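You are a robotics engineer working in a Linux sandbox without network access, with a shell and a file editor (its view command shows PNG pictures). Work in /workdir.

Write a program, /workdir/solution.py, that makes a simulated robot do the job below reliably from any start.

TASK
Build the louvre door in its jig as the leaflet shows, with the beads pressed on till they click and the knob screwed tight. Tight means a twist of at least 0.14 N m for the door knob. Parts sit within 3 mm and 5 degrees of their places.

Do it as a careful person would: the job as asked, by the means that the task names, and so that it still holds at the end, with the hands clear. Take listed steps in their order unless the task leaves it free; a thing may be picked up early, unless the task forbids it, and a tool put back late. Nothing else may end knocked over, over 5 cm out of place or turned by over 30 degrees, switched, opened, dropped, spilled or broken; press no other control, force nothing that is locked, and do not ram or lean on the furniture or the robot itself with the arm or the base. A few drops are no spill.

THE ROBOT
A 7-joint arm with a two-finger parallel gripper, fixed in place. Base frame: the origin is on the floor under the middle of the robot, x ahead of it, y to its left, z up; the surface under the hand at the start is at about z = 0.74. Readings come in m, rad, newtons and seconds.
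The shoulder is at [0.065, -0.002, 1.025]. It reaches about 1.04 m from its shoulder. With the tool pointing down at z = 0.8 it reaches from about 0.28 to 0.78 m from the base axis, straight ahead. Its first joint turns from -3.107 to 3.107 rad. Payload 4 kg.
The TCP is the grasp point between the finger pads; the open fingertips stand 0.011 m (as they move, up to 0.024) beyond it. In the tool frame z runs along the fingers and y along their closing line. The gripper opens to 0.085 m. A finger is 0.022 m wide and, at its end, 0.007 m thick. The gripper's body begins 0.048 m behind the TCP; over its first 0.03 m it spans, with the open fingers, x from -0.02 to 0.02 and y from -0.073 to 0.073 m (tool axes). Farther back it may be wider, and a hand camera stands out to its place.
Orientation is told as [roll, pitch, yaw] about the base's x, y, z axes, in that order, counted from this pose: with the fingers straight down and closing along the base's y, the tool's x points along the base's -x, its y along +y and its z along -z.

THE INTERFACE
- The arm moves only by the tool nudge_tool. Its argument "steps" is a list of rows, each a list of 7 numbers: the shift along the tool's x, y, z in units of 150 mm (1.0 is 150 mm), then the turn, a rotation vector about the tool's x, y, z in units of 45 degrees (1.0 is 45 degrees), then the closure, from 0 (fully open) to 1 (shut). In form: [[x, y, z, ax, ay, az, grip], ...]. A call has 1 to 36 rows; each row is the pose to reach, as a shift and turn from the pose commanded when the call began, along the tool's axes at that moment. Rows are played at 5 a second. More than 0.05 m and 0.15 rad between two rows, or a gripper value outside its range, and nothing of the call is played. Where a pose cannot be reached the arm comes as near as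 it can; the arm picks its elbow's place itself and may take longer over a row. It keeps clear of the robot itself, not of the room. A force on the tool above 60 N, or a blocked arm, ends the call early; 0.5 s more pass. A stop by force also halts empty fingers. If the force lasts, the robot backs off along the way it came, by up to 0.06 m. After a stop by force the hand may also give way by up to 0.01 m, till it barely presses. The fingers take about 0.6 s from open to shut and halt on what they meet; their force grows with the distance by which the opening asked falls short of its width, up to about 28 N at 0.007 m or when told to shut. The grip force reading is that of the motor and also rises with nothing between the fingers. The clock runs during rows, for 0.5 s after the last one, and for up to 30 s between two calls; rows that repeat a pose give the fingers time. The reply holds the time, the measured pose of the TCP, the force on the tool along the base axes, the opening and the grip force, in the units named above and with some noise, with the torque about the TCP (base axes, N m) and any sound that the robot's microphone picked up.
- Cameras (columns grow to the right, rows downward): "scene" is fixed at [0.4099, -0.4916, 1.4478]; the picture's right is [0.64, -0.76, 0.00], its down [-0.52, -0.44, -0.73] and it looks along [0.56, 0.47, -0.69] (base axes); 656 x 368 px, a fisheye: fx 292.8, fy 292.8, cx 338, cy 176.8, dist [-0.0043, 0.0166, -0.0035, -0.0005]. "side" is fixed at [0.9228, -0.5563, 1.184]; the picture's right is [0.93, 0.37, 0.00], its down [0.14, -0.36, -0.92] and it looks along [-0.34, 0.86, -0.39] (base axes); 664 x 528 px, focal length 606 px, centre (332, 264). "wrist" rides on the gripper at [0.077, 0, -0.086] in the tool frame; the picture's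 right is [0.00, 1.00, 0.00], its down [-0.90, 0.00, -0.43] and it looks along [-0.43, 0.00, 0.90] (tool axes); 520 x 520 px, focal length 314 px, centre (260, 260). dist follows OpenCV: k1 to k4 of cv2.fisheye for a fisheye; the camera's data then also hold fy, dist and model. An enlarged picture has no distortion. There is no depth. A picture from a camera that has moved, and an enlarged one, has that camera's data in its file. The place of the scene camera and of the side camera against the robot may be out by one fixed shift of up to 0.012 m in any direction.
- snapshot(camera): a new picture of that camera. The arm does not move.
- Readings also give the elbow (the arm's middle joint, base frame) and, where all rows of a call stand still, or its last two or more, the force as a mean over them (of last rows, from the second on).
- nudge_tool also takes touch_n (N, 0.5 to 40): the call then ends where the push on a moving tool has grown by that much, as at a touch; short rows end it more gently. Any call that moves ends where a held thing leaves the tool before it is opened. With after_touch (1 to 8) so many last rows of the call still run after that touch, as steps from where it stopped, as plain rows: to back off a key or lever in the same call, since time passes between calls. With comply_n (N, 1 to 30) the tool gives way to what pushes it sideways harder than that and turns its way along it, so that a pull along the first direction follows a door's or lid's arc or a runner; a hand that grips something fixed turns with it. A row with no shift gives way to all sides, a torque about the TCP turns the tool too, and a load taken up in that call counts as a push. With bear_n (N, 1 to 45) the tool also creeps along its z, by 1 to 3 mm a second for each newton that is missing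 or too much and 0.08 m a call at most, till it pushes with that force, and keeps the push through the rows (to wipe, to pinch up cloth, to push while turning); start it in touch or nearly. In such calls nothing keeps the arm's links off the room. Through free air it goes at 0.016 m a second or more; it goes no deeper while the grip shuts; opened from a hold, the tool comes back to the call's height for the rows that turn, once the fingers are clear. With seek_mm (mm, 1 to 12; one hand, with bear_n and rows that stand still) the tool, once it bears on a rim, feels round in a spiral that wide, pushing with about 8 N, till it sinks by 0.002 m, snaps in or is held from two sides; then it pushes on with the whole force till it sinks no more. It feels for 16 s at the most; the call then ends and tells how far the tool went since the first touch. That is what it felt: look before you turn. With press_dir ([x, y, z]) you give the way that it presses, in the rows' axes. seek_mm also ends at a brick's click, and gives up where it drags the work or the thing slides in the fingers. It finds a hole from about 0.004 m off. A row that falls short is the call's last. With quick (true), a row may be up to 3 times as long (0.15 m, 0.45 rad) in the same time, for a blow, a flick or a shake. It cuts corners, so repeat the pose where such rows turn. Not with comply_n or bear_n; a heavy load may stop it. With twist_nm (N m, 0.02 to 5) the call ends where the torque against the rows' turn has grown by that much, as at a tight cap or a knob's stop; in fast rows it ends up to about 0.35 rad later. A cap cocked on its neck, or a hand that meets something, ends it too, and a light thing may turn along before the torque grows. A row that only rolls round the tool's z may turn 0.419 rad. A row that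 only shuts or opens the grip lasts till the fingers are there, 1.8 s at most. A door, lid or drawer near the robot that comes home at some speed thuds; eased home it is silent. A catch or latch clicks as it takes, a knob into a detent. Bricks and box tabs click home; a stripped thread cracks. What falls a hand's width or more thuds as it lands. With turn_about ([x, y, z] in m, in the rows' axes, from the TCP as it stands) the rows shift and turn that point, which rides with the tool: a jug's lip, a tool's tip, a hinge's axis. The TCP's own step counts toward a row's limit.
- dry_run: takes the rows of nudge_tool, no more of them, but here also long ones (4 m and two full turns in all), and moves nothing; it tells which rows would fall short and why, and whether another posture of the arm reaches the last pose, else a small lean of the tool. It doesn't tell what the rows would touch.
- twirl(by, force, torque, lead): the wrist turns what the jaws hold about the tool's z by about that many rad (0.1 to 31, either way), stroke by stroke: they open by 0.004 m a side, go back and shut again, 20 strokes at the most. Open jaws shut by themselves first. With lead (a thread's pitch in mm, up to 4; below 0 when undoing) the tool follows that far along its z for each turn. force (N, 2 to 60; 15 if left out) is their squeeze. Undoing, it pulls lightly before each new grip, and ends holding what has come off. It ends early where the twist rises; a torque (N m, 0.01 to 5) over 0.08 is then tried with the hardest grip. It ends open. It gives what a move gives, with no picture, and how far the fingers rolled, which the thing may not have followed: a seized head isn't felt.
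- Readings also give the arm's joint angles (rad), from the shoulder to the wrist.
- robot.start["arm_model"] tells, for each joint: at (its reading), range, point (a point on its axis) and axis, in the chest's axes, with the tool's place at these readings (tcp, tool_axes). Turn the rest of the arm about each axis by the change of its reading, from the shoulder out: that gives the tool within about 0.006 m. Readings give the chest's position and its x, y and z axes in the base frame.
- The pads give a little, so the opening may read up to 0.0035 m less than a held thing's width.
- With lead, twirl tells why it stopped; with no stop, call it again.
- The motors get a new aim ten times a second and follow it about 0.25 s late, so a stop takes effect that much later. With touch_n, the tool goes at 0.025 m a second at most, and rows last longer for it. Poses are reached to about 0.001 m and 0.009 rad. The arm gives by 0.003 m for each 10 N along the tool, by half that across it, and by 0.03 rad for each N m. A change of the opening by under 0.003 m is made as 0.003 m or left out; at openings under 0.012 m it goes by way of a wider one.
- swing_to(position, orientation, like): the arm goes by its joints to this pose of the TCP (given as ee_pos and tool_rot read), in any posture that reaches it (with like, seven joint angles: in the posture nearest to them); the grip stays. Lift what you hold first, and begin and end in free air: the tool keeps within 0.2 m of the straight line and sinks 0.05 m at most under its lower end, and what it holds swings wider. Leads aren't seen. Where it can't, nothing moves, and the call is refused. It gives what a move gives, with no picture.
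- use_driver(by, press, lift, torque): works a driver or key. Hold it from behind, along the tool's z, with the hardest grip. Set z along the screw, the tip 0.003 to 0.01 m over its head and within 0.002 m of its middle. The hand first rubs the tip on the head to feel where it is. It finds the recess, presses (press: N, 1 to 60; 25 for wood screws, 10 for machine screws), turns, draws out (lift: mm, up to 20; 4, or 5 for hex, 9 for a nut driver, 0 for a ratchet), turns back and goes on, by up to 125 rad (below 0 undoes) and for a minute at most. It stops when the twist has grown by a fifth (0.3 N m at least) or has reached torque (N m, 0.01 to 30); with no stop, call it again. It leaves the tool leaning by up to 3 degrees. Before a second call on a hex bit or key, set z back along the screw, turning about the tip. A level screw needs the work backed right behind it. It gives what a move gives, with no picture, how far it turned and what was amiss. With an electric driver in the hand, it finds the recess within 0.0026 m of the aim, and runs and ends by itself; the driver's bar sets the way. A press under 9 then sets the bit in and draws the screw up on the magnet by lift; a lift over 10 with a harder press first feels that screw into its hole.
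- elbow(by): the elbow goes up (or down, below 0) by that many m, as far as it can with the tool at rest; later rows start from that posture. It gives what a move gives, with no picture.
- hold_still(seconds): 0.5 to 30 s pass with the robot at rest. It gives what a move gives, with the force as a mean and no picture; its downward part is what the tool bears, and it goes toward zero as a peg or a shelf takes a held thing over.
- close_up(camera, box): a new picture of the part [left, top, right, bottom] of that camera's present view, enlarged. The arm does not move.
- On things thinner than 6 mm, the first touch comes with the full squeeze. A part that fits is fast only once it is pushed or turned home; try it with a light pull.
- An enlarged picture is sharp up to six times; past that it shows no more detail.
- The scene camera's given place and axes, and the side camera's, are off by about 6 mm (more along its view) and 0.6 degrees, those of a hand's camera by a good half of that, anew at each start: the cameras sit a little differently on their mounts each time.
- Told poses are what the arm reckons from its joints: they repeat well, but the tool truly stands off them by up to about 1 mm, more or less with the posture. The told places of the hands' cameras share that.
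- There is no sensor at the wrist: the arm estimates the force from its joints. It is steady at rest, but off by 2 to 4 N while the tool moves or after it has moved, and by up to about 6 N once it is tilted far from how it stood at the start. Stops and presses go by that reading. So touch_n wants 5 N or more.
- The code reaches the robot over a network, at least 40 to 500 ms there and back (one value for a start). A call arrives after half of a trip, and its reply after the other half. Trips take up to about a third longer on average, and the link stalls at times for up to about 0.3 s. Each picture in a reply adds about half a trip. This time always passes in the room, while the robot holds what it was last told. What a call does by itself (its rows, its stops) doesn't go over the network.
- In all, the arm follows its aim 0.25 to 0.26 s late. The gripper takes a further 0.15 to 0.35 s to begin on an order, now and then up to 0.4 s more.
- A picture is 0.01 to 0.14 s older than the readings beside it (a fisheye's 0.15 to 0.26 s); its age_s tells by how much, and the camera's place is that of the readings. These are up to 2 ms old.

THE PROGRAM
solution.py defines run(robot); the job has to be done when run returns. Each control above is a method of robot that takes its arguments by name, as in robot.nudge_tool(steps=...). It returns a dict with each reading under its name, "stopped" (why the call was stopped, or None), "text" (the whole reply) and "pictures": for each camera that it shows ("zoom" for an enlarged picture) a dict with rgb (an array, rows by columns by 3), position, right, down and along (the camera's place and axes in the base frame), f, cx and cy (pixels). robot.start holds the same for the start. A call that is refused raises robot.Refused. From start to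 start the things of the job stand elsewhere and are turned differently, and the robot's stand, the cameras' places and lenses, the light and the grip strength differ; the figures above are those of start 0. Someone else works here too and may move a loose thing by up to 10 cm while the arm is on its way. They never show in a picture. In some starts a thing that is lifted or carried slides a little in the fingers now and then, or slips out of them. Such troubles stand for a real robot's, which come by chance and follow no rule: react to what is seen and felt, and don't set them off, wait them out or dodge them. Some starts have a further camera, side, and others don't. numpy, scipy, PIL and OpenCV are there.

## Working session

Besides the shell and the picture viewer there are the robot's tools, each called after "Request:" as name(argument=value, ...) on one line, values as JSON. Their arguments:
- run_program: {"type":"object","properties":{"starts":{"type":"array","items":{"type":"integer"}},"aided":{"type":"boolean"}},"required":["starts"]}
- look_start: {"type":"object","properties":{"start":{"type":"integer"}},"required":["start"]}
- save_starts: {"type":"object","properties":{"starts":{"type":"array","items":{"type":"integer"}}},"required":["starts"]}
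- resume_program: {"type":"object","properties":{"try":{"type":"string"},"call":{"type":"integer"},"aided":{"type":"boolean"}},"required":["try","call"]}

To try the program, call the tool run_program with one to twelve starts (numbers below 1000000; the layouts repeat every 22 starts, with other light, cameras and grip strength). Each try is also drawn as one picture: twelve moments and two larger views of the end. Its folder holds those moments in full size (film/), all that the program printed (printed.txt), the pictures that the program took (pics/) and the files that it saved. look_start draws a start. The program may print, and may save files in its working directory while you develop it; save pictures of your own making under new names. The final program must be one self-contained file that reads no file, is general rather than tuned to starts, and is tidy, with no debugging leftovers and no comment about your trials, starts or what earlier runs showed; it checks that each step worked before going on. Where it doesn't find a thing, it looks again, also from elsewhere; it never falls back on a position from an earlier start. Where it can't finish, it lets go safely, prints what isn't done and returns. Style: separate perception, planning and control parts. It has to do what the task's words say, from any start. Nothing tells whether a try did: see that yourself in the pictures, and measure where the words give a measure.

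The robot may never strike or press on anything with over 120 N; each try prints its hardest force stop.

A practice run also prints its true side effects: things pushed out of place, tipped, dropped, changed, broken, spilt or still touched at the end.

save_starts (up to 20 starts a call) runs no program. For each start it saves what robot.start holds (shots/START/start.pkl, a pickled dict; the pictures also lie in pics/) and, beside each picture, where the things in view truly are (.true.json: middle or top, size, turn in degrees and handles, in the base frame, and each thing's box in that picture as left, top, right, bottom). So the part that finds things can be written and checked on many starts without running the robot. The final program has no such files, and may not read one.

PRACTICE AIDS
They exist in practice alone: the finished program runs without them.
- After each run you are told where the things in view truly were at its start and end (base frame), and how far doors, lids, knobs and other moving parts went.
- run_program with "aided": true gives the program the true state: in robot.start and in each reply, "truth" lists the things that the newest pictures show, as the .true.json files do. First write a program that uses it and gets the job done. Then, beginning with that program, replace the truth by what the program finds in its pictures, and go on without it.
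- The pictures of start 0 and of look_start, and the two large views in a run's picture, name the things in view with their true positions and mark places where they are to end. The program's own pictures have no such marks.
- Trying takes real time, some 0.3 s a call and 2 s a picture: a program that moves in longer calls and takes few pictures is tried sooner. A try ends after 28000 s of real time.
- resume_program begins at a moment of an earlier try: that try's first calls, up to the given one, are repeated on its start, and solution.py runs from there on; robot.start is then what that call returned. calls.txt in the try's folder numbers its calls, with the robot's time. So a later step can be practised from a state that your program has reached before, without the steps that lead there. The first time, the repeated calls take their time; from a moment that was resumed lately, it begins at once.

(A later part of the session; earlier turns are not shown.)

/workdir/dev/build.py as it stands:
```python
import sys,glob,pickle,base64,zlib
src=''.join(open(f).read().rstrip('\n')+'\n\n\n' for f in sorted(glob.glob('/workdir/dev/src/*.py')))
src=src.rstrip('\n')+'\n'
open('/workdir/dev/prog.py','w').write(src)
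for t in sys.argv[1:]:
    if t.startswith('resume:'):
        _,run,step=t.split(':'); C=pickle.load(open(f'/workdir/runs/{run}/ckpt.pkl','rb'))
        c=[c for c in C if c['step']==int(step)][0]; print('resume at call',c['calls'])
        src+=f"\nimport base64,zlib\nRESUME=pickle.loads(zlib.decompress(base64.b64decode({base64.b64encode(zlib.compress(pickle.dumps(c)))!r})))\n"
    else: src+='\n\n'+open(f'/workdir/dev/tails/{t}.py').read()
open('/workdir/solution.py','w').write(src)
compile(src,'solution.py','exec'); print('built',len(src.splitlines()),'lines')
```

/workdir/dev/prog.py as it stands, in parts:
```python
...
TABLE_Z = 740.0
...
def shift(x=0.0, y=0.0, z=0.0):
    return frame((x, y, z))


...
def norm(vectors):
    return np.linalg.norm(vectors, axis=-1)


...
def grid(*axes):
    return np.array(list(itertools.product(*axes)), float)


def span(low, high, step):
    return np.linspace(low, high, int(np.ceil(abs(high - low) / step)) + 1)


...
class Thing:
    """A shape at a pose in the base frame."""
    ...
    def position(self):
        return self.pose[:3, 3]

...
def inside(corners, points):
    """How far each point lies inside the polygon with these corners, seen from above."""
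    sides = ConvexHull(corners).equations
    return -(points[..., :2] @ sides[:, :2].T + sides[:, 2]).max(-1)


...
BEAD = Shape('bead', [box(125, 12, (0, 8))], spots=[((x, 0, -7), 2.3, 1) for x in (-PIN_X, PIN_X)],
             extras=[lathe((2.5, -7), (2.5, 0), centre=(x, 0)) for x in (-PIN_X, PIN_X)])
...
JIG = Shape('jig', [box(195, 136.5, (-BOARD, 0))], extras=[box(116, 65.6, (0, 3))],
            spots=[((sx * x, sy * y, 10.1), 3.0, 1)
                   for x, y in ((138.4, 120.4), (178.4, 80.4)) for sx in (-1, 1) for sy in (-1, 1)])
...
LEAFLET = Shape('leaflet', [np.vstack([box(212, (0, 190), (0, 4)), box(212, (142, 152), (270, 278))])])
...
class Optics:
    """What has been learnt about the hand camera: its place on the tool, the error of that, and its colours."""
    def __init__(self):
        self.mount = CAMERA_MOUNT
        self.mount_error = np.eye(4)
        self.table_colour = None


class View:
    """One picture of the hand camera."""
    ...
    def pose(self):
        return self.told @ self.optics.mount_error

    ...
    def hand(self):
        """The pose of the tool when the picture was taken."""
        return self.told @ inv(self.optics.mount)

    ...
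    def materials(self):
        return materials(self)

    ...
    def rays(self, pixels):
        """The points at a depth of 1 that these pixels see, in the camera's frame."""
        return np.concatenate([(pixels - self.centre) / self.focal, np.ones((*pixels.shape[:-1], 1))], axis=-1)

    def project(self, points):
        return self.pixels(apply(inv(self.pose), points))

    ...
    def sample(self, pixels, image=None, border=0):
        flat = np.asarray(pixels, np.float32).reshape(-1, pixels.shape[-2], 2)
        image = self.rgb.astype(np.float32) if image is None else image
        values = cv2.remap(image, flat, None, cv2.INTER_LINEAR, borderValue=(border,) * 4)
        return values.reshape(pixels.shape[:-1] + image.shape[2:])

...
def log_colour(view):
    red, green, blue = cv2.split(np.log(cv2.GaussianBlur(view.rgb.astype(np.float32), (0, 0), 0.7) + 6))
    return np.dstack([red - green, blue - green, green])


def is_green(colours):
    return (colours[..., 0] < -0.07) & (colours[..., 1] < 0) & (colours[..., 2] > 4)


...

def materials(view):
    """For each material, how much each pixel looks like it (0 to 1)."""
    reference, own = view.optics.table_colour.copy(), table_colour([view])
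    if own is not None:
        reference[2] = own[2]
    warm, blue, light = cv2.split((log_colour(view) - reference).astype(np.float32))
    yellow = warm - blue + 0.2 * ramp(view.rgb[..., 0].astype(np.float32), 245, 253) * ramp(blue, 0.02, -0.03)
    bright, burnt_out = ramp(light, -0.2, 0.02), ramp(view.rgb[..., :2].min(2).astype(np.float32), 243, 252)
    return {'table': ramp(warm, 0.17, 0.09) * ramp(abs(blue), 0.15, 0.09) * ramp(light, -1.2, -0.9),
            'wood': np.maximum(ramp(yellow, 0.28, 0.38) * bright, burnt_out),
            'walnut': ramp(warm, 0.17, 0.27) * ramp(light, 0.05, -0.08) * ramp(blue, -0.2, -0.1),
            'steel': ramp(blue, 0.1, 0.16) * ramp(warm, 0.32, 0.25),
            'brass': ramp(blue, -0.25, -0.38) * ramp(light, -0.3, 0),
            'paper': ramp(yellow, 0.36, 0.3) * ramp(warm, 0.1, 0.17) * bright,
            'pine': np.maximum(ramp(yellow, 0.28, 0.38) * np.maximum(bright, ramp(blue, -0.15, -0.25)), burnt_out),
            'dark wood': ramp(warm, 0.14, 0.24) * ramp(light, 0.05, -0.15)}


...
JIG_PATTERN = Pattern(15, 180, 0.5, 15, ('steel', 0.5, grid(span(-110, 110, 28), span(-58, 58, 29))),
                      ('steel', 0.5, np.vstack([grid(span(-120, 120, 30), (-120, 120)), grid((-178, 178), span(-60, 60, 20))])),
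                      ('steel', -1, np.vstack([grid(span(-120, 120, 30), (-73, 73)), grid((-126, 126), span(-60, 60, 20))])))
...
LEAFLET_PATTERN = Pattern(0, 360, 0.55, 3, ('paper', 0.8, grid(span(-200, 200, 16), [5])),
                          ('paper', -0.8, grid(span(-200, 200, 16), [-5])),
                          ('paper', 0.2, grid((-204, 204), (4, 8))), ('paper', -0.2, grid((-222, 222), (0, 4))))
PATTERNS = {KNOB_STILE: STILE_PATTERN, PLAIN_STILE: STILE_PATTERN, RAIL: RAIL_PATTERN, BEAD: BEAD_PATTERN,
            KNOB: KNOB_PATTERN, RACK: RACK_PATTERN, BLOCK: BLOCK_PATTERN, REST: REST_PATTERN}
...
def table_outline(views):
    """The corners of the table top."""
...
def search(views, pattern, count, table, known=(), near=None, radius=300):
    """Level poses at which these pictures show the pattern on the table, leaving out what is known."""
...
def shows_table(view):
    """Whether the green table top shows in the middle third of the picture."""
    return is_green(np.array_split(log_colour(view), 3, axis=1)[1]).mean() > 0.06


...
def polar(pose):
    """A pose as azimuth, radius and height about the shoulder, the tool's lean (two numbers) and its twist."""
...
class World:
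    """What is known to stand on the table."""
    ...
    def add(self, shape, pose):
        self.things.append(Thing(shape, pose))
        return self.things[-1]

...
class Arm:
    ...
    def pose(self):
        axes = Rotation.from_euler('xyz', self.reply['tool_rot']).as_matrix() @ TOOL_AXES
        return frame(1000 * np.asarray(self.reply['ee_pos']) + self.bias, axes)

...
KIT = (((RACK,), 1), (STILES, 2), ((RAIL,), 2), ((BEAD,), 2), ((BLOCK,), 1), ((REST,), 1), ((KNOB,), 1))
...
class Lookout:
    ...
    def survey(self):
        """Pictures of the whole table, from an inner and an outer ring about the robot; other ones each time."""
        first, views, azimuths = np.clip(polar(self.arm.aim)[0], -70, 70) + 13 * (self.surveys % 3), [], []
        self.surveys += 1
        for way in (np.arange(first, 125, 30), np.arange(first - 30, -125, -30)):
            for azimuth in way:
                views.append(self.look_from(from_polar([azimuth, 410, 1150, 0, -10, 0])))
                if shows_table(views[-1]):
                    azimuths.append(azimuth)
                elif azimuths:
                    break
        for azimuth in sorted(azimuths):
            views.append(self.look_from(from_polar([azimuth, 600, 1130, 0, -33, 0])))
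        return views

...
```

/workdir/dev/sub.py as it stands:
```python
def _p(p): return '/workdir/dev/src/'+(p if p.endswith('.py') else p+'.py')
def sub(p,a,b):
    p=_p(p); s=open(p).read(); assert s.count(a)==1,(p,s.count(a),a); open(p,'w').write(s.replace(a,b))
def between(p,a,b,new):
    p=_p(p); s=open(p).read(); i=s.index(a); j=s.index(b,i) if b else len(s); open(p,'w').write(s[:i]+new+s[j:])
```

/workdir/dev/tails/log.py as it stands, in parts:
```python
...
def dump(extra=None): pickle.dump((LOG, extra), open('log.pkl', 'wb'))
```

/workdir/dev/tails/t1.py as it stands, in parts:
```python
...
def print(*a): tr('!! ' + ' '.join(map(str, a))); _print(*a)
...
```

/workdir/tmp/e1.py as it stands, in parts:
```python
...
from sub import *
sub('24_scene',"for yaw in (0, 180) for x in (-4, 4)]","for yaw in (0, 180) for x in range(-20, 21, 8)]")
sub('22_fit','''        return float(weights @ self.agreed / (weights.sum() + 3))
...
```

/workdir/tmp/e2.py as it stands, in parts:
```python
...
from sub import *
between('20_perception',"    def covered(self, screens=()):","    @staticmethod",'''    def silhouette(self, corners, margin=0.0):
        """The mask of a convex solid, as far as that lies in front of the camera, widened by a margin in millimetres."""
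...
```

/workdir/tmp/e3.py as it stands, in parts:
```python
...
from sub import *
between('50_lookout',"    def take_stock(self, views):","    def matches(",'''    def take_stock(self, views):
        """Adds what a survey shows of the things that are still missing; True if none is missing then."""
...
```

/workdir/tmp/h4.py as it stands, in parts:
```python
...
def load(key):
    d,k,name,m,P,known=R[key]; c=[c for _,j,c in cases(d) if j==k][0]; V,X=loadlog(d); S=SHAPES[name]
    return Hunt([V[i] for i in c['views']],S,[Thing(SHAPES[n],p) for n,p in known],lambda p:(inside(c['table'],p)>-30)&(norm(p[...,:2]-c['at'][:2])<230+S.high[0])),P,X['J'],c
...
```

View /workdir/tmp/a.png

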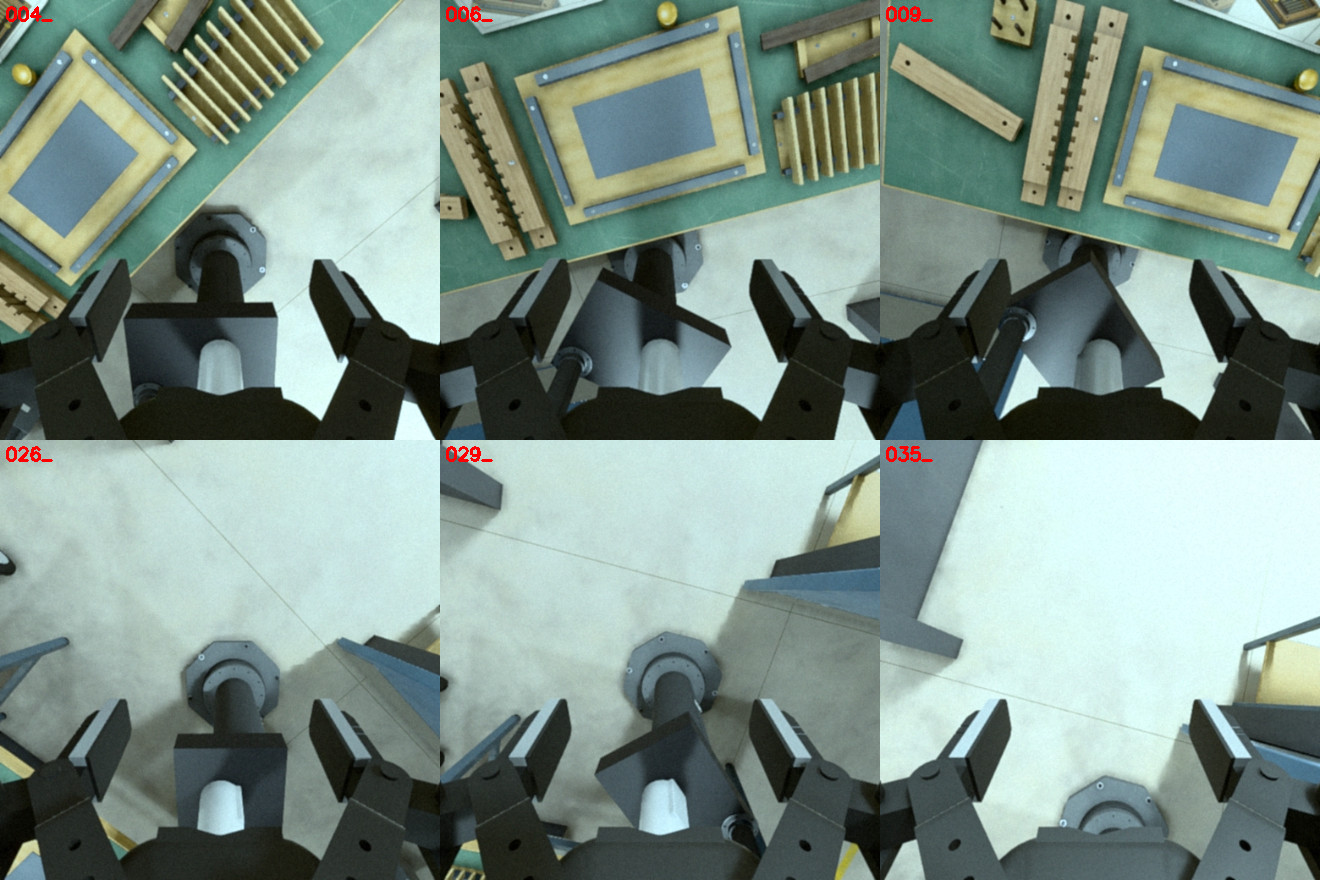

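```bash
cd /workdir && cat > tmp/c1.py <<'E'
import sys,json,glob,pickle,os; sys.path.insert(0,'/workdir/dev')
from prog import *
np.set_printoptions(precision=3,suppress=True,linewidth=160)
tables={}
dirs={}
for d in sorted(glob.glob('/workdir/runs/0[234]*_start*')):
    n=int(d.split('start')[-1])
    if os.path.exists(d+'/pics/004_wrist.png') or os.path.exists(d+'/pics/003_wrist.png') or os.path.exists(d+'/pics/005_wrist.png'):
        if len(glob.glob(d+'/pics/0[012]*_wrist.png'))>=9: dirs[n]=d
    if os.path.exists(d+'/ckpt.pkl') and n%22 not in tables and d>'/workdir/runs/030':
        tables[n%22]=pickle.load(open(d+'/ckpt.pkl','rb'))[0]['table']
def views(d,o,count=6):
    out=[]
    for f in sorted(glob.glob(d+'/pics/*_wrist.png'))[1:count+1]:
        j=json.load(open(f[:-4]+'.json')); j['rgb']=cv2.imread(f)[...,::-1]; out.append(View(j,85,o))
    return out
if __name__=='__main__':
    R={}
    for n,d in sorted(dirs.items()):
        vs=views(d,Optics()); T=[];F=[];H=[]
        for v in vs:
            c=log_colour(v); rays=v.rays(np.dstack(np.indices((520,520))[::-1]))[::4,::4]@v.pose[:3,:3].T
            pts=v.pose[:3,3]+rays*((TABLE_Z-v.pose[2,3])/rays[...,2:]); ins=inside(tables[n%22],pts); c4=c[::4,::4]; free=v.hidden[::4,::4]==0
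            T.append(c4[free&(ins>20)]); F.append(c4[free&(ins<-30)&(c4[...,2]>4.6)])
            m=cv2.erode(v.hidden,np.ones((21,21)))>0; H.append(v.rgb[m].astype(float))
        T=np.vstack(T); T=T[T[:,0]<np.percentile(T[:,0],25)+0.06]; F=np.vstack(F)
        h=np.log([np.median(x,0)+0.5 for x in H]); hm=np.log([x[x[:,1]<60].mean(0) for x in H])
        R[n]=np.r_[np.median(T,0),np.median(F,0),np.mean(hm[:,0]-hm[:,1]),np.mean(hm[:,2]-hm[:,1]),np.std(hm[:,0]-hm[:,1]),np.percentile(F[:,0],2)]
    pickle.dump((R,dirs,tables),open('/workdir/tmp/c1.pkl','wb'))
    A=np.array(list(R.values())); print(len(A),'table rg bg g | floor rg bg g | hand rg bg sd | floor2%')
    for q in (0,5,50,95,100): print(q,np.percentile(A,q,axis=0))
    print('200',R[200])
    for k in np.argsort(A[:,3])[:5]: print(list(R)[k],A[k])
    for name,x in (('table-floor',A[:,:2]-A[:,3:5]),('table-hand',A[:,:2]-A[:,6:8]),('floor-hand',A[:,3:5]-A[:,6:8])): print(name,[np.percentile(x,q,axis=0) for q in (0,5,50,95,100)])
E
python3 tmp/c1.py
```

```text
Traceback (most recent call last):
  File "/workdir/tmp/c1.py", line 23, in <module>
    pts=v.pose[:3,3]+rays*((TABLE_Z-v.pose[2,3])/rays[...,2:]); ins=inside(tables[n%22],pts); c4=c[::4,::4]; free=v.hidden[::4,::4]==0
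                                                                    ~~~~~~^^^^^^^^^^^^^^^^^^
  File "/workdir/dev/prog.py", line 180, in inside
    sides = ConvexHull(corners).equations
            ~~~~~~~~~~^^^^^^^^^
  File "scipy/spatial/_qhull.pyx", line 2486, in scipy.spatial._qhull.ConvexHull.__init__
IndexError: tuple index out of range
```

```bash
cd /workdir && sed -i "s/if os.path.exists(d+'\/ckpt.pkl') and n%22 not in tables and d>'\/workdir\/runs\/030':/if os.path.exists(d+'\/ckpt.pkl') and n%22 not in tables and d>'\/workdir\/runs\/033':/" tmp/c1.py && python3 tmp/c1.py
```

```text
103 table rg bg g | floor rg bg g | hand rg bg sd | floor2%
0 [-0.429 -0.246  4.678 -0.12  -0.175  4.859 -0.148 -0.702  0.008 -0.359]
5 [-0.287 -0.21   4.741  0.01  -0.149  4.991 -0.09  -0.494  0.01  -0.317]
50 [-0.219 -0.147  4.946  0.075 -0.093  5.162  0.12  -0.207  0.02  -0.025]
95 [-0.155 -0.087  5.117  0.129 -0.033  5.319  0.243  0.052  0.058  0.056]
100 [-0.106 -0.033  5.32   0.156  0.016  5.439  0.32   0.153  0.075  0.094]
200 [-0.429 -0.111  4.847 -0.12  -0.039  5.169 -0.12  -0.467  0.012 -0.199]
200 [-0.429 -0.111  4.847 -0.12  -0.039  5.169 -0.12  -0.467  0.012 -0.199]
127 [-0.282 -0.135  5.056 -0.008 -0.081  5.234  0.026 -0.273  0.008 -0.359]
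137 [-0.297 -0.033  5.024 -0.007  0.016  5.137 -0.09   0.153  0.034 -0.092]
106 [-0.307 -0.074  5.037  0.    -0.03   5.217 -0.148  0.055  0.039 -0.101]
161 [-0.281 -0.088  5.061  0.009 -0.044  5.278 -0.086  0.099  0.034 -0.092]
table-floor [array([-0.336, -0.116]), array([-0.322, -0.068]), array([-0.295, -0.054]), array([-0.27 , -0.045]), array([-0.221, -0.042])]
table-hand [array([-0.475, -0.186]), array([-0.434, -0.135]), array([-0.334,  0.065]), array([-0.208,  0.295]), array([-0.16 ,  0.456])]
floor-hand [array([-0.18 , -0.142]), array([-0.138, -0.085]), array([-0.043,  0.118]), array([0.105, 0.362]), array([0.148, 0.527])]
```

```bash
cd /workdir && python3 - <<'E'
import sys; sys.path.insert(0,'dev')
from sub import *
sub('20_perception',"        self.table_colour = None\n","        self.floor_colour = self.table_colour = None\n")
between('20_perception','def is_green(colours):','def materials(view):','''def floor_colour(views):
    """The median colour of the better lit floor round the robot's stand, which tells the cast of the light."""
    colours, near_stand = [], grid(span(-300, 300, 5), span(-300, 300, 5), [TABLE_Z])
    for view in views:
        pixels = view.project(near_stand[norm(near_stand[:, :2]) < 300])[None]
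        colours.append(view.sample(pixels, log_colour(view))[view.sample(pixels, view.hidden, 1) == 0])
    colours = np.vstack(colours)
    return np.median(colours[colours[:, 2] >= np.percentile(colours[:, 2], 60)], axis=0)


def greens(view):
    """The picture's colours, and the mask of those that are green like the table top."""
    colours = log_colour(view)
    warm, blue, light = np.moveaxis(colours - view.optics.floor_colour, 2, 0)
    return colours, (warm < -0.14) & (blue < 0.09) & (light > -1.2) & (view.hidden == 0)


def table_colour(views):
    """The median colour of the table top, or None where too little of it shows."""
    green = np.vstack([colours[mask][::7] for colours, mask in map(greens, views)])
    return np.median(green, axis=0) if len(green) > 1500 else None


''')
sub('24_scene',"    return is_green(np.array_split(log_colour(view), 3, axis=1)[1]).mean() > 0.06","    return np.array_split(greens(view)[1], 3, axis=1)[1].mean() > 0.06")
sub('50_lookout','''                if shows_table(views[-1]):
''','''                self.arm.optics.floor_colour = floor_colour(views)
                if shows_table(views[-1]):
''')
E
python3 dev/build.py && cat > tmp/c2.py <<'E'
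import sys; sys.path.insert(0,'/workdir/tmp')
from c1 import *
from multiprocessing import Pool
R,_,_=pickle.load(open('/workdir/tmp/c1.pkl','rb'))
def old(v): c=log_colour(v); return (c[...,0]<-0.07)&(c[...,1]<0)&(c[...,2]>4)
def one(n):
    o=Optics(); vs=views(dirs[n],o,8); vs=[v for v in vs if abs(polar(v.hand)[1]-410)<10]
    singles=[floor_colour([v])-R[n][:3] for v in vs]; o.floor_colour=floor_colour(vs); t=table_colour(vs)
    diff=[(round(float(np.array_split(old(v),3,axis=1)[1].mean()),2),round(float(np.array_split(greens(v)[1],3,axis=1)[1].mean()),2)) for v in vs if shows_table(v)!=(np.array_split(old(v),3,axis=1)[1].mean()>0.06)]
    to=np.median(np.vstack([log_colour(v)[old(v)&(v.hidden==0)][::7] for v in vs]),0)
    return n,singles,o.floor_colour-R[n][:3],t-to,diff
with Pool(2) as p: out=p.map(one,sorted(dirs))
for name,x in (('single',np.vstack([o[1] for o in out])),('all',np.array([o[2] for o in out])),('table new-old',np.array([o[3] for o in out if o[0]!=200]))): print(name,[np.percentile(x,q,axis=0) for q in (0,2,50,98,100)])
print([(o[0],o[4]) for o in out if o[4]])
E
python3 tmp/c2.py
```

```text
built 2172 lines
single [array([ 0.2  ,  0.035, -0.102]), array([0.251, 0.041, 0.024]), array([0.293, 0.058, 0.286]), array([0.325, 0.088, 0.515]), array([0.338, 0.138, 0.641])]
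all [array([0.2  , 0.044, 0.112]), array([0.261, 0.045, 0.152]), array([0.292, 0.059, 0.262]), array([0.325, 0.085, 0.411]), array([0.33 , 0.136, 0.486])]
table new-old [array([-0.003, -0.001, -0.012], dtype=float32), array([-0.001, -0.001, -0.005], dtype=float32), array([ 0., -0., -0.], dtype=float32), array([0.001, 0.   , 0.004], dtype=float32), array([0.003, 0.   , 0.02 ], dtype=float32)]
[(166, [(0.06, 0.06)]), (200, [(0.58, 0.0), (0.61, 0.0), (0.64, 0.0), (0.63, 0.0)])]
```

```bash
cd /workdir && cat > tmp/c3.py <<'E'
import sys; sys.path.insert(0,'/workdir/tmp')
from c1 import *
from multiprocessing import Pool
R,dirs,tables=pickle.load(open('/workdir/tmp/c1.pkl','rb'))
def kit(n,gain):
    o=Optics(); vs=views(dirs[n],o,19); out=[]
    for v in vs:
        if v.hand[2,3]<1120: break
        v.rgb=np.uint8(np.clip(v.rgb*np.exp(gain),0,255)); out.append(v)
    o.floor_colour=floor_colour([v for v in out if polar(v.hand)[1]<420]); vs=out
    o.table_colour=table_colour(vs)
    if o.table_colour is None: return {}
    w=World(); w.table=table_outline(vs)
    w.things=[Thing(LEAFLET,p) for p in search(vs,LEAFLET_PATTERN,1,w.table)]
    for p in search(vs,JIG_PATTERN,1,w.table,w.things): w.add(JIG,p@shift(z=12))
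    for (shape,*_),count in KIT:
        for p in search(vs,PATTERNS[shape],count,w.table,w.things): w.add(shape,p@shift(z=12*(shape is BEAD)))
    return [(t.shape.name,t.position[:2]) for t in w.things]
G={'warm':(.17,0,-.17),'cold':(-.17,0,.17),'green':(-.2,0,-.1),'pink':(.1,-.08,.1),'dim':(-.5,-.5,-.5),'bright':(.25,.25,.25)}
def one(n):
    ref=kit(n,(0,0,0)); s=f'{n}: {len(ref)} found'
    if n==200: return s+' '+str([(a,b.round()) for a,b in ref])
    for g,gain in G.items():
        k=kit(n,gain); miss=[a for a,p in ref if not any(a==b and norm(p-q)<25 for b,q in k)]; extra=[b for b,q in k if not any(a==b and norm(p-q)<25 for a,p in ref)]
        if miss or extra: s+=f' | {g} -{miss} +{extra}'
    return s
if __name__=='__main__':
    with Pool(2) as p:
        for s in p.imap(one,map(int,sys.argv[1:])): print(s,flush=True)
E
timeout 570 python3 tmp/c3.py 200 201 204 208 146 150 153 156
```

```text
200: 12 found [('leaflet', array([619., 427.])), ('jig', array([484., 273.])), ('slat rack', array([660., -38.])), ('knob stile', array([252., 502.])), ('knob stile', array([307., 457.])), ('rail', array([136., 600.])), ('rail', array([947., 197.])), ('bead', array([785.,   1.])), ('bead', array([780.,  82.])), ('peg block', array([278., 648.])), ('bead rest', array([761.,  63.])), ('knob', array([649., 325.]))]
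201: 12 found
204: 12 found
208: 12 found | warm -['leaflet', 'bead rest'] +['leaflet', 'bead rest']
146: 12 found
150: 12 found
153: 12 found
156: 12 found
```

Request:
save_starts(starts=[1000,1001,1002,1003,1004,1005,1006,1007,1008,1009,1010,1011,1012,1013,1014,1015,1016,1017,1018,1019])

```text
shots/1000: start.pkl, pics/000_scene.true.json, pics/000_wrist.true.json, pics/000_side.true.json
shots/1001: start.pkl, pics/000_scene.true.json, pics/000_wrist.true.json, pics/000_side.true.json
shots/1002: start.pkl, pics/000_scene.true.json, pics/000_wrist.true.json, pics/000_side.true.json
shots/1003: start.pkl, pics/000_scene.true.json, pics/000_wrist.true.json, pics/000_side.true.json
shots/1004: start.pkl, pics/000_scene.true.json, pics/000_wrist.true.json, pics/000_side.true.json
shots/1005: start.pkl, pics/000_scene.true.json, pics/000_wrist.true.json, pics/000_side.true.json
shots/1006: start.pkl, pics/000_scene.true.json, pics/000_wrist.true.json, pics/000_side.true.json
shots/1007: start.pkl, pics/000_scene.true.json, pics/000_wrist.true.json, pics/000_side.true.json
shots/1008: start.pkl, pics/000_scene.true.json, pics/000_wrist.true.json, pics/000_side.true.json
shots/1009: start.pkl, pics/000_scene.true.json, pics/000_wrist.true.json, pics/000_side.true.json
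shots/1010: start.pkl, pics/000_scene.true.json, pics/000_wrist.true.json, pics/000_side.true.json
shots/1011: start.pkl, pics/000_scene.true.json, pics/000_wrist.true.json, pics/000_side.true.json
shots/1012: start.pkl, pics/000_scene.true.json, pics/000_wrist.true.json, pics/000_side.true.json
shots/1013: start.pkl, pics/000_scene.true.json, pics/000_wrist.true.json, pics/000_side.true.json
shots/1014: start.pkl, pics/000_scene.true.json, pics/000_wrist.true.json, pics/000_side.true.json
shots/1015: start.pkl, pics/000_scene.true.json, pics/000_wrist.true.json, pics/000_side.true.json
shots/1016: start.pkl, pics/000_scene.true.json, pics/000_wrist.true.json, pics/000_side.true.json
shots/1017: start.pkl, pics/000_scene.true.json, pics/000_wrist.true.json, pics/000_side.true.json
shots/1018: start.pkl, pics/000_scene.true.json, pics/000_wrist.true.json, pics/000_side.true.json
shots/1019: start.pkl, pics/000_scene.true.json, pics/000_wrist.true.json, pics/000_side.true.json
```

Request:
save_starts(starts=[2200,2222,2244,2266,2288,2310,2332,2354,2376,2398,2420,2442,2464,2486,2508,2530,2552,2574,2596,2618])

```text
shots/2200: start.pkl, pics/000_scene.true.json, pics/000_wrist.true.json, pics/000_side.true.json
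shots/2222: start.pkl, pics/000_scene.true.json, pics/000_wrist.true.json, pics/000_side.true.json
shots/2244: start.pkl, pics/000_scene.true.json, pics/000_wrist.true.json, pics/000_side.true.json
shots/2266: start.pkl, pics/000_scene.true.json, pics/000_wrist.true.json, pics/000_side.true.json
shots/2288: start.pkl, pics/000_scene.true.json, pics/000_wrist.true.json, pics/000_side.true.json
shots/2310: start.pkl, pics/000_scene.true.json, pics/000_wrist.true.json, pics/000_side.true.json
shots/2332: start.pkl, pics/000_scene.true.json, pics/000_wrist.true.json, pics/000_side.true.json
shots/2354: start.pkl, pics/000_scene.true.json, pics/000_wrist.true.json, pics/000_side.true.json
shots/2376: start.pkl, pics/000_scene.true.json, pics/000_wrist.true.json, pics/000_side.true.json
shots/2398: start.pkl, pics/000_scene.true.json, pics/000_wrist.true.json, pics/000_side.true.json
shots/2420: start.pkl, pics/000_scene.true.json, pics/000_wrist.true.json, pics/000_side.true.json
shots/2442: start.pkl, pics/000_scene.true.json, pics/000_wrist.true.json, pics/000_side.true.json
shots/2464: start.pkl, pics/000_scene.true.json, pics/000_wrist.true.json, pics/000_side.true.json
shots/2486: start.pkl, pics/000_scene.true.json, pics/000_wrist.true.json, pics/000_side.true.json
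shots/2508: start.pkl, pics/000_scene.true.json, pics/000_wrist.true.json, pics/000_side.true.json
shots/2530: start.pkl, pics/000_scene.true.json, pics/000_wrist.true.json, pics/000_side.true.json
shots/2552: start.pkl, pics/000_scene.true.json, pics/000_wrist.true.json, pics/000_side.true.json
shots/2574: start.pkl, pics/000_scene.true.json, pics/000_wrist.true.json, pics/000_side.true.json
shots/2596: start.pkl, pics/000_scene.true.json, pics/000_wrist.true.json, pics/000_side.true.json
shots/2618: start.pkl, pics/000_scene.true.json, pics/000_wrist.true.json, pics/000_side.true.json
```

Request:
save_starts(starts=[2640,2662,2684,2706,2728,2750,2772,2794,2816,2838,2860,2882,2904,2926,2948,2970,2992,3014,3036,3058])

```text
shots/2640: start.pkl, pics/000_scene.true.json, pics/000_wrist.true.json, pics/000_side.true.json
shots/2662: start.pkl, pics/000_scene.true.json, pics/000_wrist.true.json, pics/000_side.true.json
shots/2684: start.pkl, pics/000_scene.true.json, pics/000_wrist.true.json, pics/000_side.true.json
shots/2706: start.pkl, pics/000_scene.true.json, pics/000_wrist.true.json, pics/000_side.true.json
shots/2728: start.pkl, pics/000_scene.true.json, pics/000_wrist.true.json, pics/000_side.true.json
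shots/2750: start.pkl, pics/000_scene.true.json, pics/000_wrist.true.json, pics/000_side.true.json
shots/2772: start.pkl, pics/000_scene.true.json, pics/000_wrist.true.json, pics/000_side.true.json
shots/2794: start.pkl, pics/000_scene.true.json, pics/000_wrist.true.json, pics/000_side.true.json
shots/2816: start.pkl, pics/000_scene.true.json, pics/000_wrist.true.json, pics/000_side.true.json
shots/2838: start.pkl, pics/000_scene.true.json, pics/000_wrist.true.json, pics/000_side.true.json
shots/2860: start.pkl, pics/000_scene.true.json, pics/000_wrist.true.json, pics/000_side.true.json
shots/2882: start.pkl, pics/000_scene.true.json, pics/000_wrist.true.json, pics/000_side.true.json
shots/2904: start.pkl, pics/000_scene.true.json, pics/000_wrist.true.json, pics/000_side.true.json
shots/2926: start.pkl, pics/000_scene.true.json, pics/000_wrist.true.json, pics/000_side.true.json
shots/2948: start.pkl, pics/000_scene.true.json, pics/000_wrist.true.json, pics/000_side.true.json
shots/2970: start.pkl, pics/000_scene.true.json, pics/000_wrist.true.json, pics/000_side.true.json
shots/2992: start.pkl, pics/000_scene.true.json, pics/000_wrist.true.json, pics/000_side.true.json
shots/3014: start.pkl, pics/000_scene.true.json, pics/000_wrist.true.json, pics/000_side.true.json
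shots/3036: start.pkl, pics/000_scene.true.json, pics/000_wrist.true.json, pics/000_side.true.json
shots/3058: start.pkl, pics/000_scene.true.json, pics/000_wrist.true.json, pics/000_side.true.json
```

Request:
save_starts(starts=[3080,3102,3124,3146,3168,3190,3212,3234,3256,3278,3300,3322,3344,3366,3388,3410,3432,3454,3476,3498])

```text
shots/3080: start.pkl, pics/000_scene.true.json, pics/000_wrist.true.json, pics/000_side.true.json
shots/3102: start.pkl, pics/000_scene.true.json, pics/000_wrist.true.json, pics/000_side.true.json
shots/3124: start.pkl, pics/000_scene.true.json, pics/000_wrist.true.json, pics/000_side.true.json
shots/3146: start.pkl, pics/000_scene.true.json, pics/000_wrist.true.json, pics/000_side.true.json
shots/3168: start.pkl, pics/000_scene.true.json, pics/000_wrist.true.json, pics/000_side.true.json
shots/3190: start.pkl, pics/000_scene.true.json, pics/000_wrist.true.json, pics/000_side.true.json
shots/3212: start.pkl, pics/000_scene.true.json, pics/000_wrist.true.json, pics/000_side.true.json
shots/3234: start.pkl, pics/000_scene.true.json, pics/000_wrist.true.json, pics/000_side.true.json
shots/3256: start.pkl, pics/000_scene.true.json, pics/000_wrist.true.json, pics/000_side.true.json
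shots/3278: start.pkl, pics/000_scene.true.json, pics/000_wrist.true.json, pics/000_side.true.json
shots/3300: start.pkl, pics/000_scene.true.json, pics/000_wrist.true.json, pics/000_side.true.json
shots/3322: start.pkl, pics/000_scene.true.json, pics/000_wrist.true.json, pics/000_side.true.json
shots/3344: start.pkl, pics/000_scene.true.json, pics/000_wrist.true.json, pics/000_side.true.json
shots/3366: start.pkl, pics/000_scene.true.json, pics/000_wrist.true.json, pics/000_side.true.json
shots/3388: start.pkl, pics/000_scene.true.json, pics/000_wrist.true.json, pics/000_side.true.json
shots/3410: start.pkl, pics/000_scene.true.json, pics/000_wrist.true.json, pics/000_side.true.json
shots/3432: start.pkl, pics/000_scene.true.json, pics/000_wrist.true.json, pics/000_side.true.json
shots/3454: start.pkl, pics/000_scene.true.json, pics/000_wrist.true.json, pics/000_side.true.json
shots/3476: start.pkl, pics/000_scene.true.json, pics/000_wrist.true.json, pics/000_side.true.json
shots/3498: start.pkl, pics/000_scene.true.json, pics/000_wrist.true.json, pics/000_side.true.json
```

Request:
save_starts(starts=[3520,3542,3564,3586,3608,3630,3652,3674,3696,3718,3740,3762,3784,3806,3828,3850,3872,3894,3916,3938])

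```text
shots/3520: start.pkl, pics/000_scene.true.json, pics/000_wrist.true.json, pics/000_side.true.json
shots/3542: start.pkl, pics/000_scene.true.json, pics/000_wrist.true.json, pics/000_side.true.json
shots/3564: start.pkl, pics/000_scene.true.json, pics/000_wrist.true.json, pics/000_side.true.json
shots/3586: start.pkl, pics/000_scene.true.json, pics/000_wrist.true.json, pics/000_side.true.json
shots/3608: start.pkl, pics/000_scene.true.json, pics/000_wrist.true.json, pics/000_side.true.json
shots/3630: start.pkl, pics/000_scene.true.json, pics/000_wrist.true.json, pics/000_side.true.json
shots/3652: start.pkl, pics/000_scene.true.json, pics/000_wrist.true.json, pics/000_side.true.json
shots/3674: start.pkl, pics/000_scene.true.json, pics/000_wrist.true.json, pics/000_side.true.json
shots/3696: start.pkl, pics/000_scene.true.json, pics/000_wrist.true.json, pics/000_side.true.json
shots/3718: start.pkl, pics/000_scene.true.json, pics/000_wrist.true.json, pics/000_side.true.json
shots/3740: start.pkl, pics/000_scene.true.json, pics/000_wrist.true.json, pics/000_side.true.json
shots/3762: start.pkl, pics/000_scene.true.json, pics/000_wrist.true.json, pics/000_side.true.json
shots/3784: start.pkl, pics/000_scene.true.json, pics/000_wrist.true.json, pics/000_side.true.json
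shots/3806: start.pkl, pics/000_scene.true.json, pics/000_wrist.true.json, pics/000_side.true.json
shots/3828: start.pkl, pics/000_scene.true.json, pics/000_wrist.true.json, pics/000_side.true.json
shots/3850: start.pkl, pics/000_scene.true.json, pics/000_wrist.true.json, pics/000_side.true.json
shots/3872: start.pkl, pics/000_scene.true.json, pics/000_wrist.true.json, pics/000_side.true.json
shots/3894: start.pkl, pics/000_scene.true.json, pics/000_wrist.true.json, pics/000_side.true.json
shots/3916: start.pkl, pics/000_scene.true.json, pics/000_wrist.true.json, pics/000_side.true.json
shots/3938: start.pkl, pics/000_scene.true.json, pics/000_wrist.true.json, pics/000_side.true.json
```

```bash
cd /workdir && cat > tmp/c4.py <<'E'
import glob,cv2,numpy as np,sys
rows=[]
for d in glob.glob('/workdir/shots/*'):
    n=int(d.split('/')[-1])
    if n<2000: continue
    im=cv2.imread(d+'/pics/000_wrist.png')[...,::-1].astype(np.float32); c=np.log(cv2.GaussianBlur(im,(0,0),1)+6)[:290]
    noise=np.median(abs(im-cv2.GaussianBlur(im,(0,0),1.5))[:290]); sharp=np.percentile(abs(cv2.Laplacian(cv2.GaussianBlur(c[...,1],(0,0),.7),-1)),99)
    rows.append((n,np.mean(c[...,0]-c[...,1]),np.mean(c[...,2]-c[...,1]),np.mean(c[...,1]),np.std(c[...,1]),noise,sharp))
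A=np.array(rows); Z=(A[:,1:]-np.median(A[:,1:],0))
np.set_printoptions(precision=2,suppress=True,linewidth=150)
print(len(A),'sd',Z.std(0))
for k,name in enumerate(('r-g','b-g','light','contrast','noise','sharp')):
    o=np.argsort(Z[:,k]); print(name,[(int(A[i,0]),round(float(Z[i,k]),2)) for i in (*o[:3],*o[-3:])])
E
python3 tmp/c4.py
```

```text
80 sd [0.05 0.04 0.14 0.09 0.34 0.03]
r-g [(3212, -0.1), (2354, -0.09), (3916, -0.09), (3124, 0.08), (2508, 0.1), (3696, 0.11)]
b-g [(2530, -0.09), (3454, -0.09), (3696, -0.07), (2442, 0.08), (2926, 0.08), (3080, 0.09)]
light [(3212, -0.43), (3454, -0.37), (3916, -0.32), (3762, 0.18), (2618, 0.2), (3630, 0.22)]
contrast [(3608, -0.12), (3872, -0.09), (2794, -0.09), (3916, 0.21), (3850, 0.22), (3212, 0.26)]
noise [(3806, -0.43), (3696, -0.43), (3630, -0.4), (2816, 0.88), (3938, 0.89), (2552, 0.93)]
sharp [(2750, -0.05), (2860, -0.05), (3014, -0.04), (3564, 0.07), (3938, 0.09), (3212, 0.09)]
```

```bash
cd /workdir && python3 - <<'E'
import cv2,numpy as np
ks=(3212,3454,3916,3696,2508,3630,2618,2552,3080,2530,3850)
fs=[f'shots/{k}/pics/000_wrist.png' for k in ks]+['runs/040_start200/pics/000_wrist.png']
ims=[cv2.putText(cv2.resize(cv2.imread(f)[:390],(280,210)),str(k),(5,20),0,0.6,(0,0,255),2) for f,k in zip(fs,ks+(200,))]
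cv2.imwrite('/workdir/tmp/a.png',np.vstack([np.hstack(ims[i:i+4]) for i in (0,4,8)]))
E
python3 dev/build.py log trace t1
```

```text
built 2280 lines
```

View /workdir/tmp/a.png

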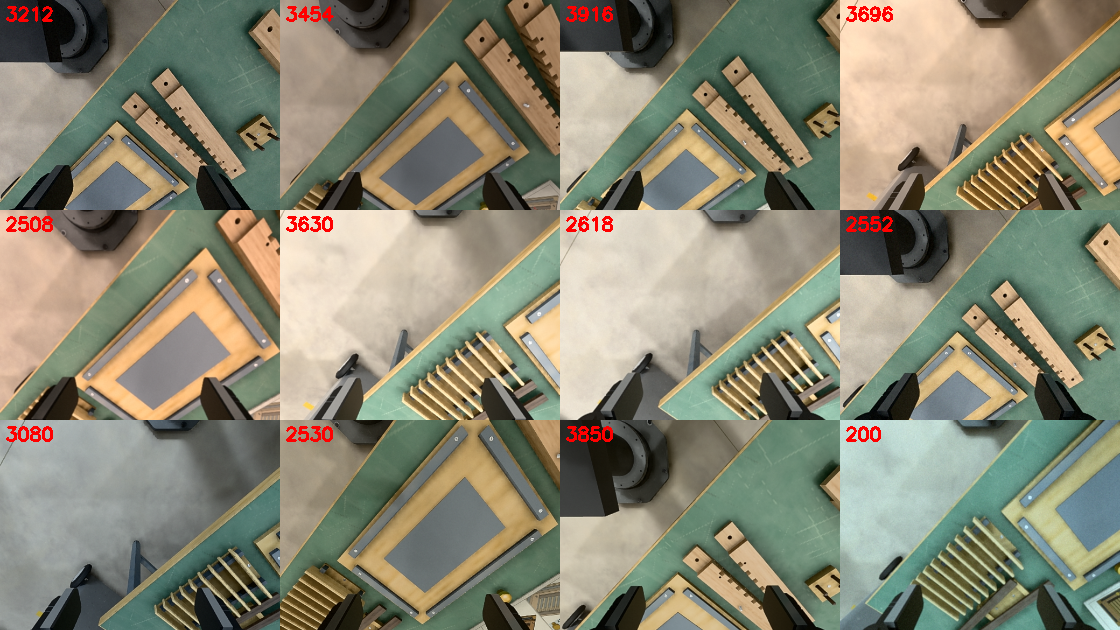

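```bash
cd /workdir && cat > dev/tails/cast.py <<'E'
# practice only: exaggerates the colour cast of the start
GAIN = [None]
_vi_cast = View.__init__
def _cast_init(self, picture, gap, optics):
    if GAIN[0] is None:
        probe = object.__new__(View); _init(probe, picture, gap, optics)
        dev = floor_colour([probe])[:2] - (0.075, -0.093)
        extra = dev * (max(0.19 / norm(dev), 1) - 1)
        GAIN[0] = np.exp([extra[0], 0, extra[1]] - 0.3 * extra[0]); print('cast', dev, 'extra', extra)
    _vi_cast(self, dict(picture, rgb=np.uint8(np.clip(picture['rgb'][..., :3] * GAIN[0], 0, 255))), gap, optics)
View.__init__ = _cast_init
E
python3 dev/build.py log trace t1 cast && python3 - <<'E'
import pickle,numpy as np
R,_,_=pickle.load(open('/workdir/tmp/c1.pkl','rb')); A=np.array(list(R.values())); N=list(R)
for name,x in (('r',A[:,3]),('b',A[:,4]),('r+b',A[:,3]+A[:,4]),('g',A[:,2])):
    o=np.argsort(x); print(name,[(N[i],A[i,[3,4,2]].round(2).tolist()) for i in (*o[:2],*o[-2:])])
E
cp solution.py tmp/s.py; cd tmp && python3 - <<'E'
import json,cv2,s
for d in ('040_start200','040_start203'):
    s.GAIN[0]=None
    import glob; f=sorted(glob.glob(f'/workdir/runs/{d}/pics/*_wrist.png'))[1]
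    j=json.load(open(f[:-4]+'.json')); j['rgb']=cv2.imread(f)[...,::-1]; v=s.View(j,85,s.Optics()); print(s.floor_colour([v]))
E
```

```text
built 2293 lines
r [(200, [-0.12, -0.04, 4.85]), (127, [-0.01, -0.08, 5.06]), (160, [0.16, -0.12, 5.01]), (156, [0.16, -0.15, 4.81])]
b [(115, [0.12, -0.17, 4.7]), (155, [0.1, -0.17, 4.99]), (18, [0.02, -0.02, 5.32]), (137, [-0.01, 0.02, 5.02])]
r+b [(200, [-0.12, -0.04, 4.85]), (127, [-0.01, -0.08, 5.06]), (131, [0.13, -0.1, 4.95]), (160, [0.16, -0.12, 5.01])]
g [(210, [0.09, -0.14, 4.68]), (115, [0.12, -0.17, 4.7]), (112, [0.09, -0.09, 5.22]), (18, [0.02, -0.02, 5.32])]
cast [-0.21  0.08] extra [-0.  0.]
[-0.13 -0.01  5.49]
cast [ 0. -0.] extra [ 0.09 -0.16]
[ 0.16 -0.25  5.26]
```

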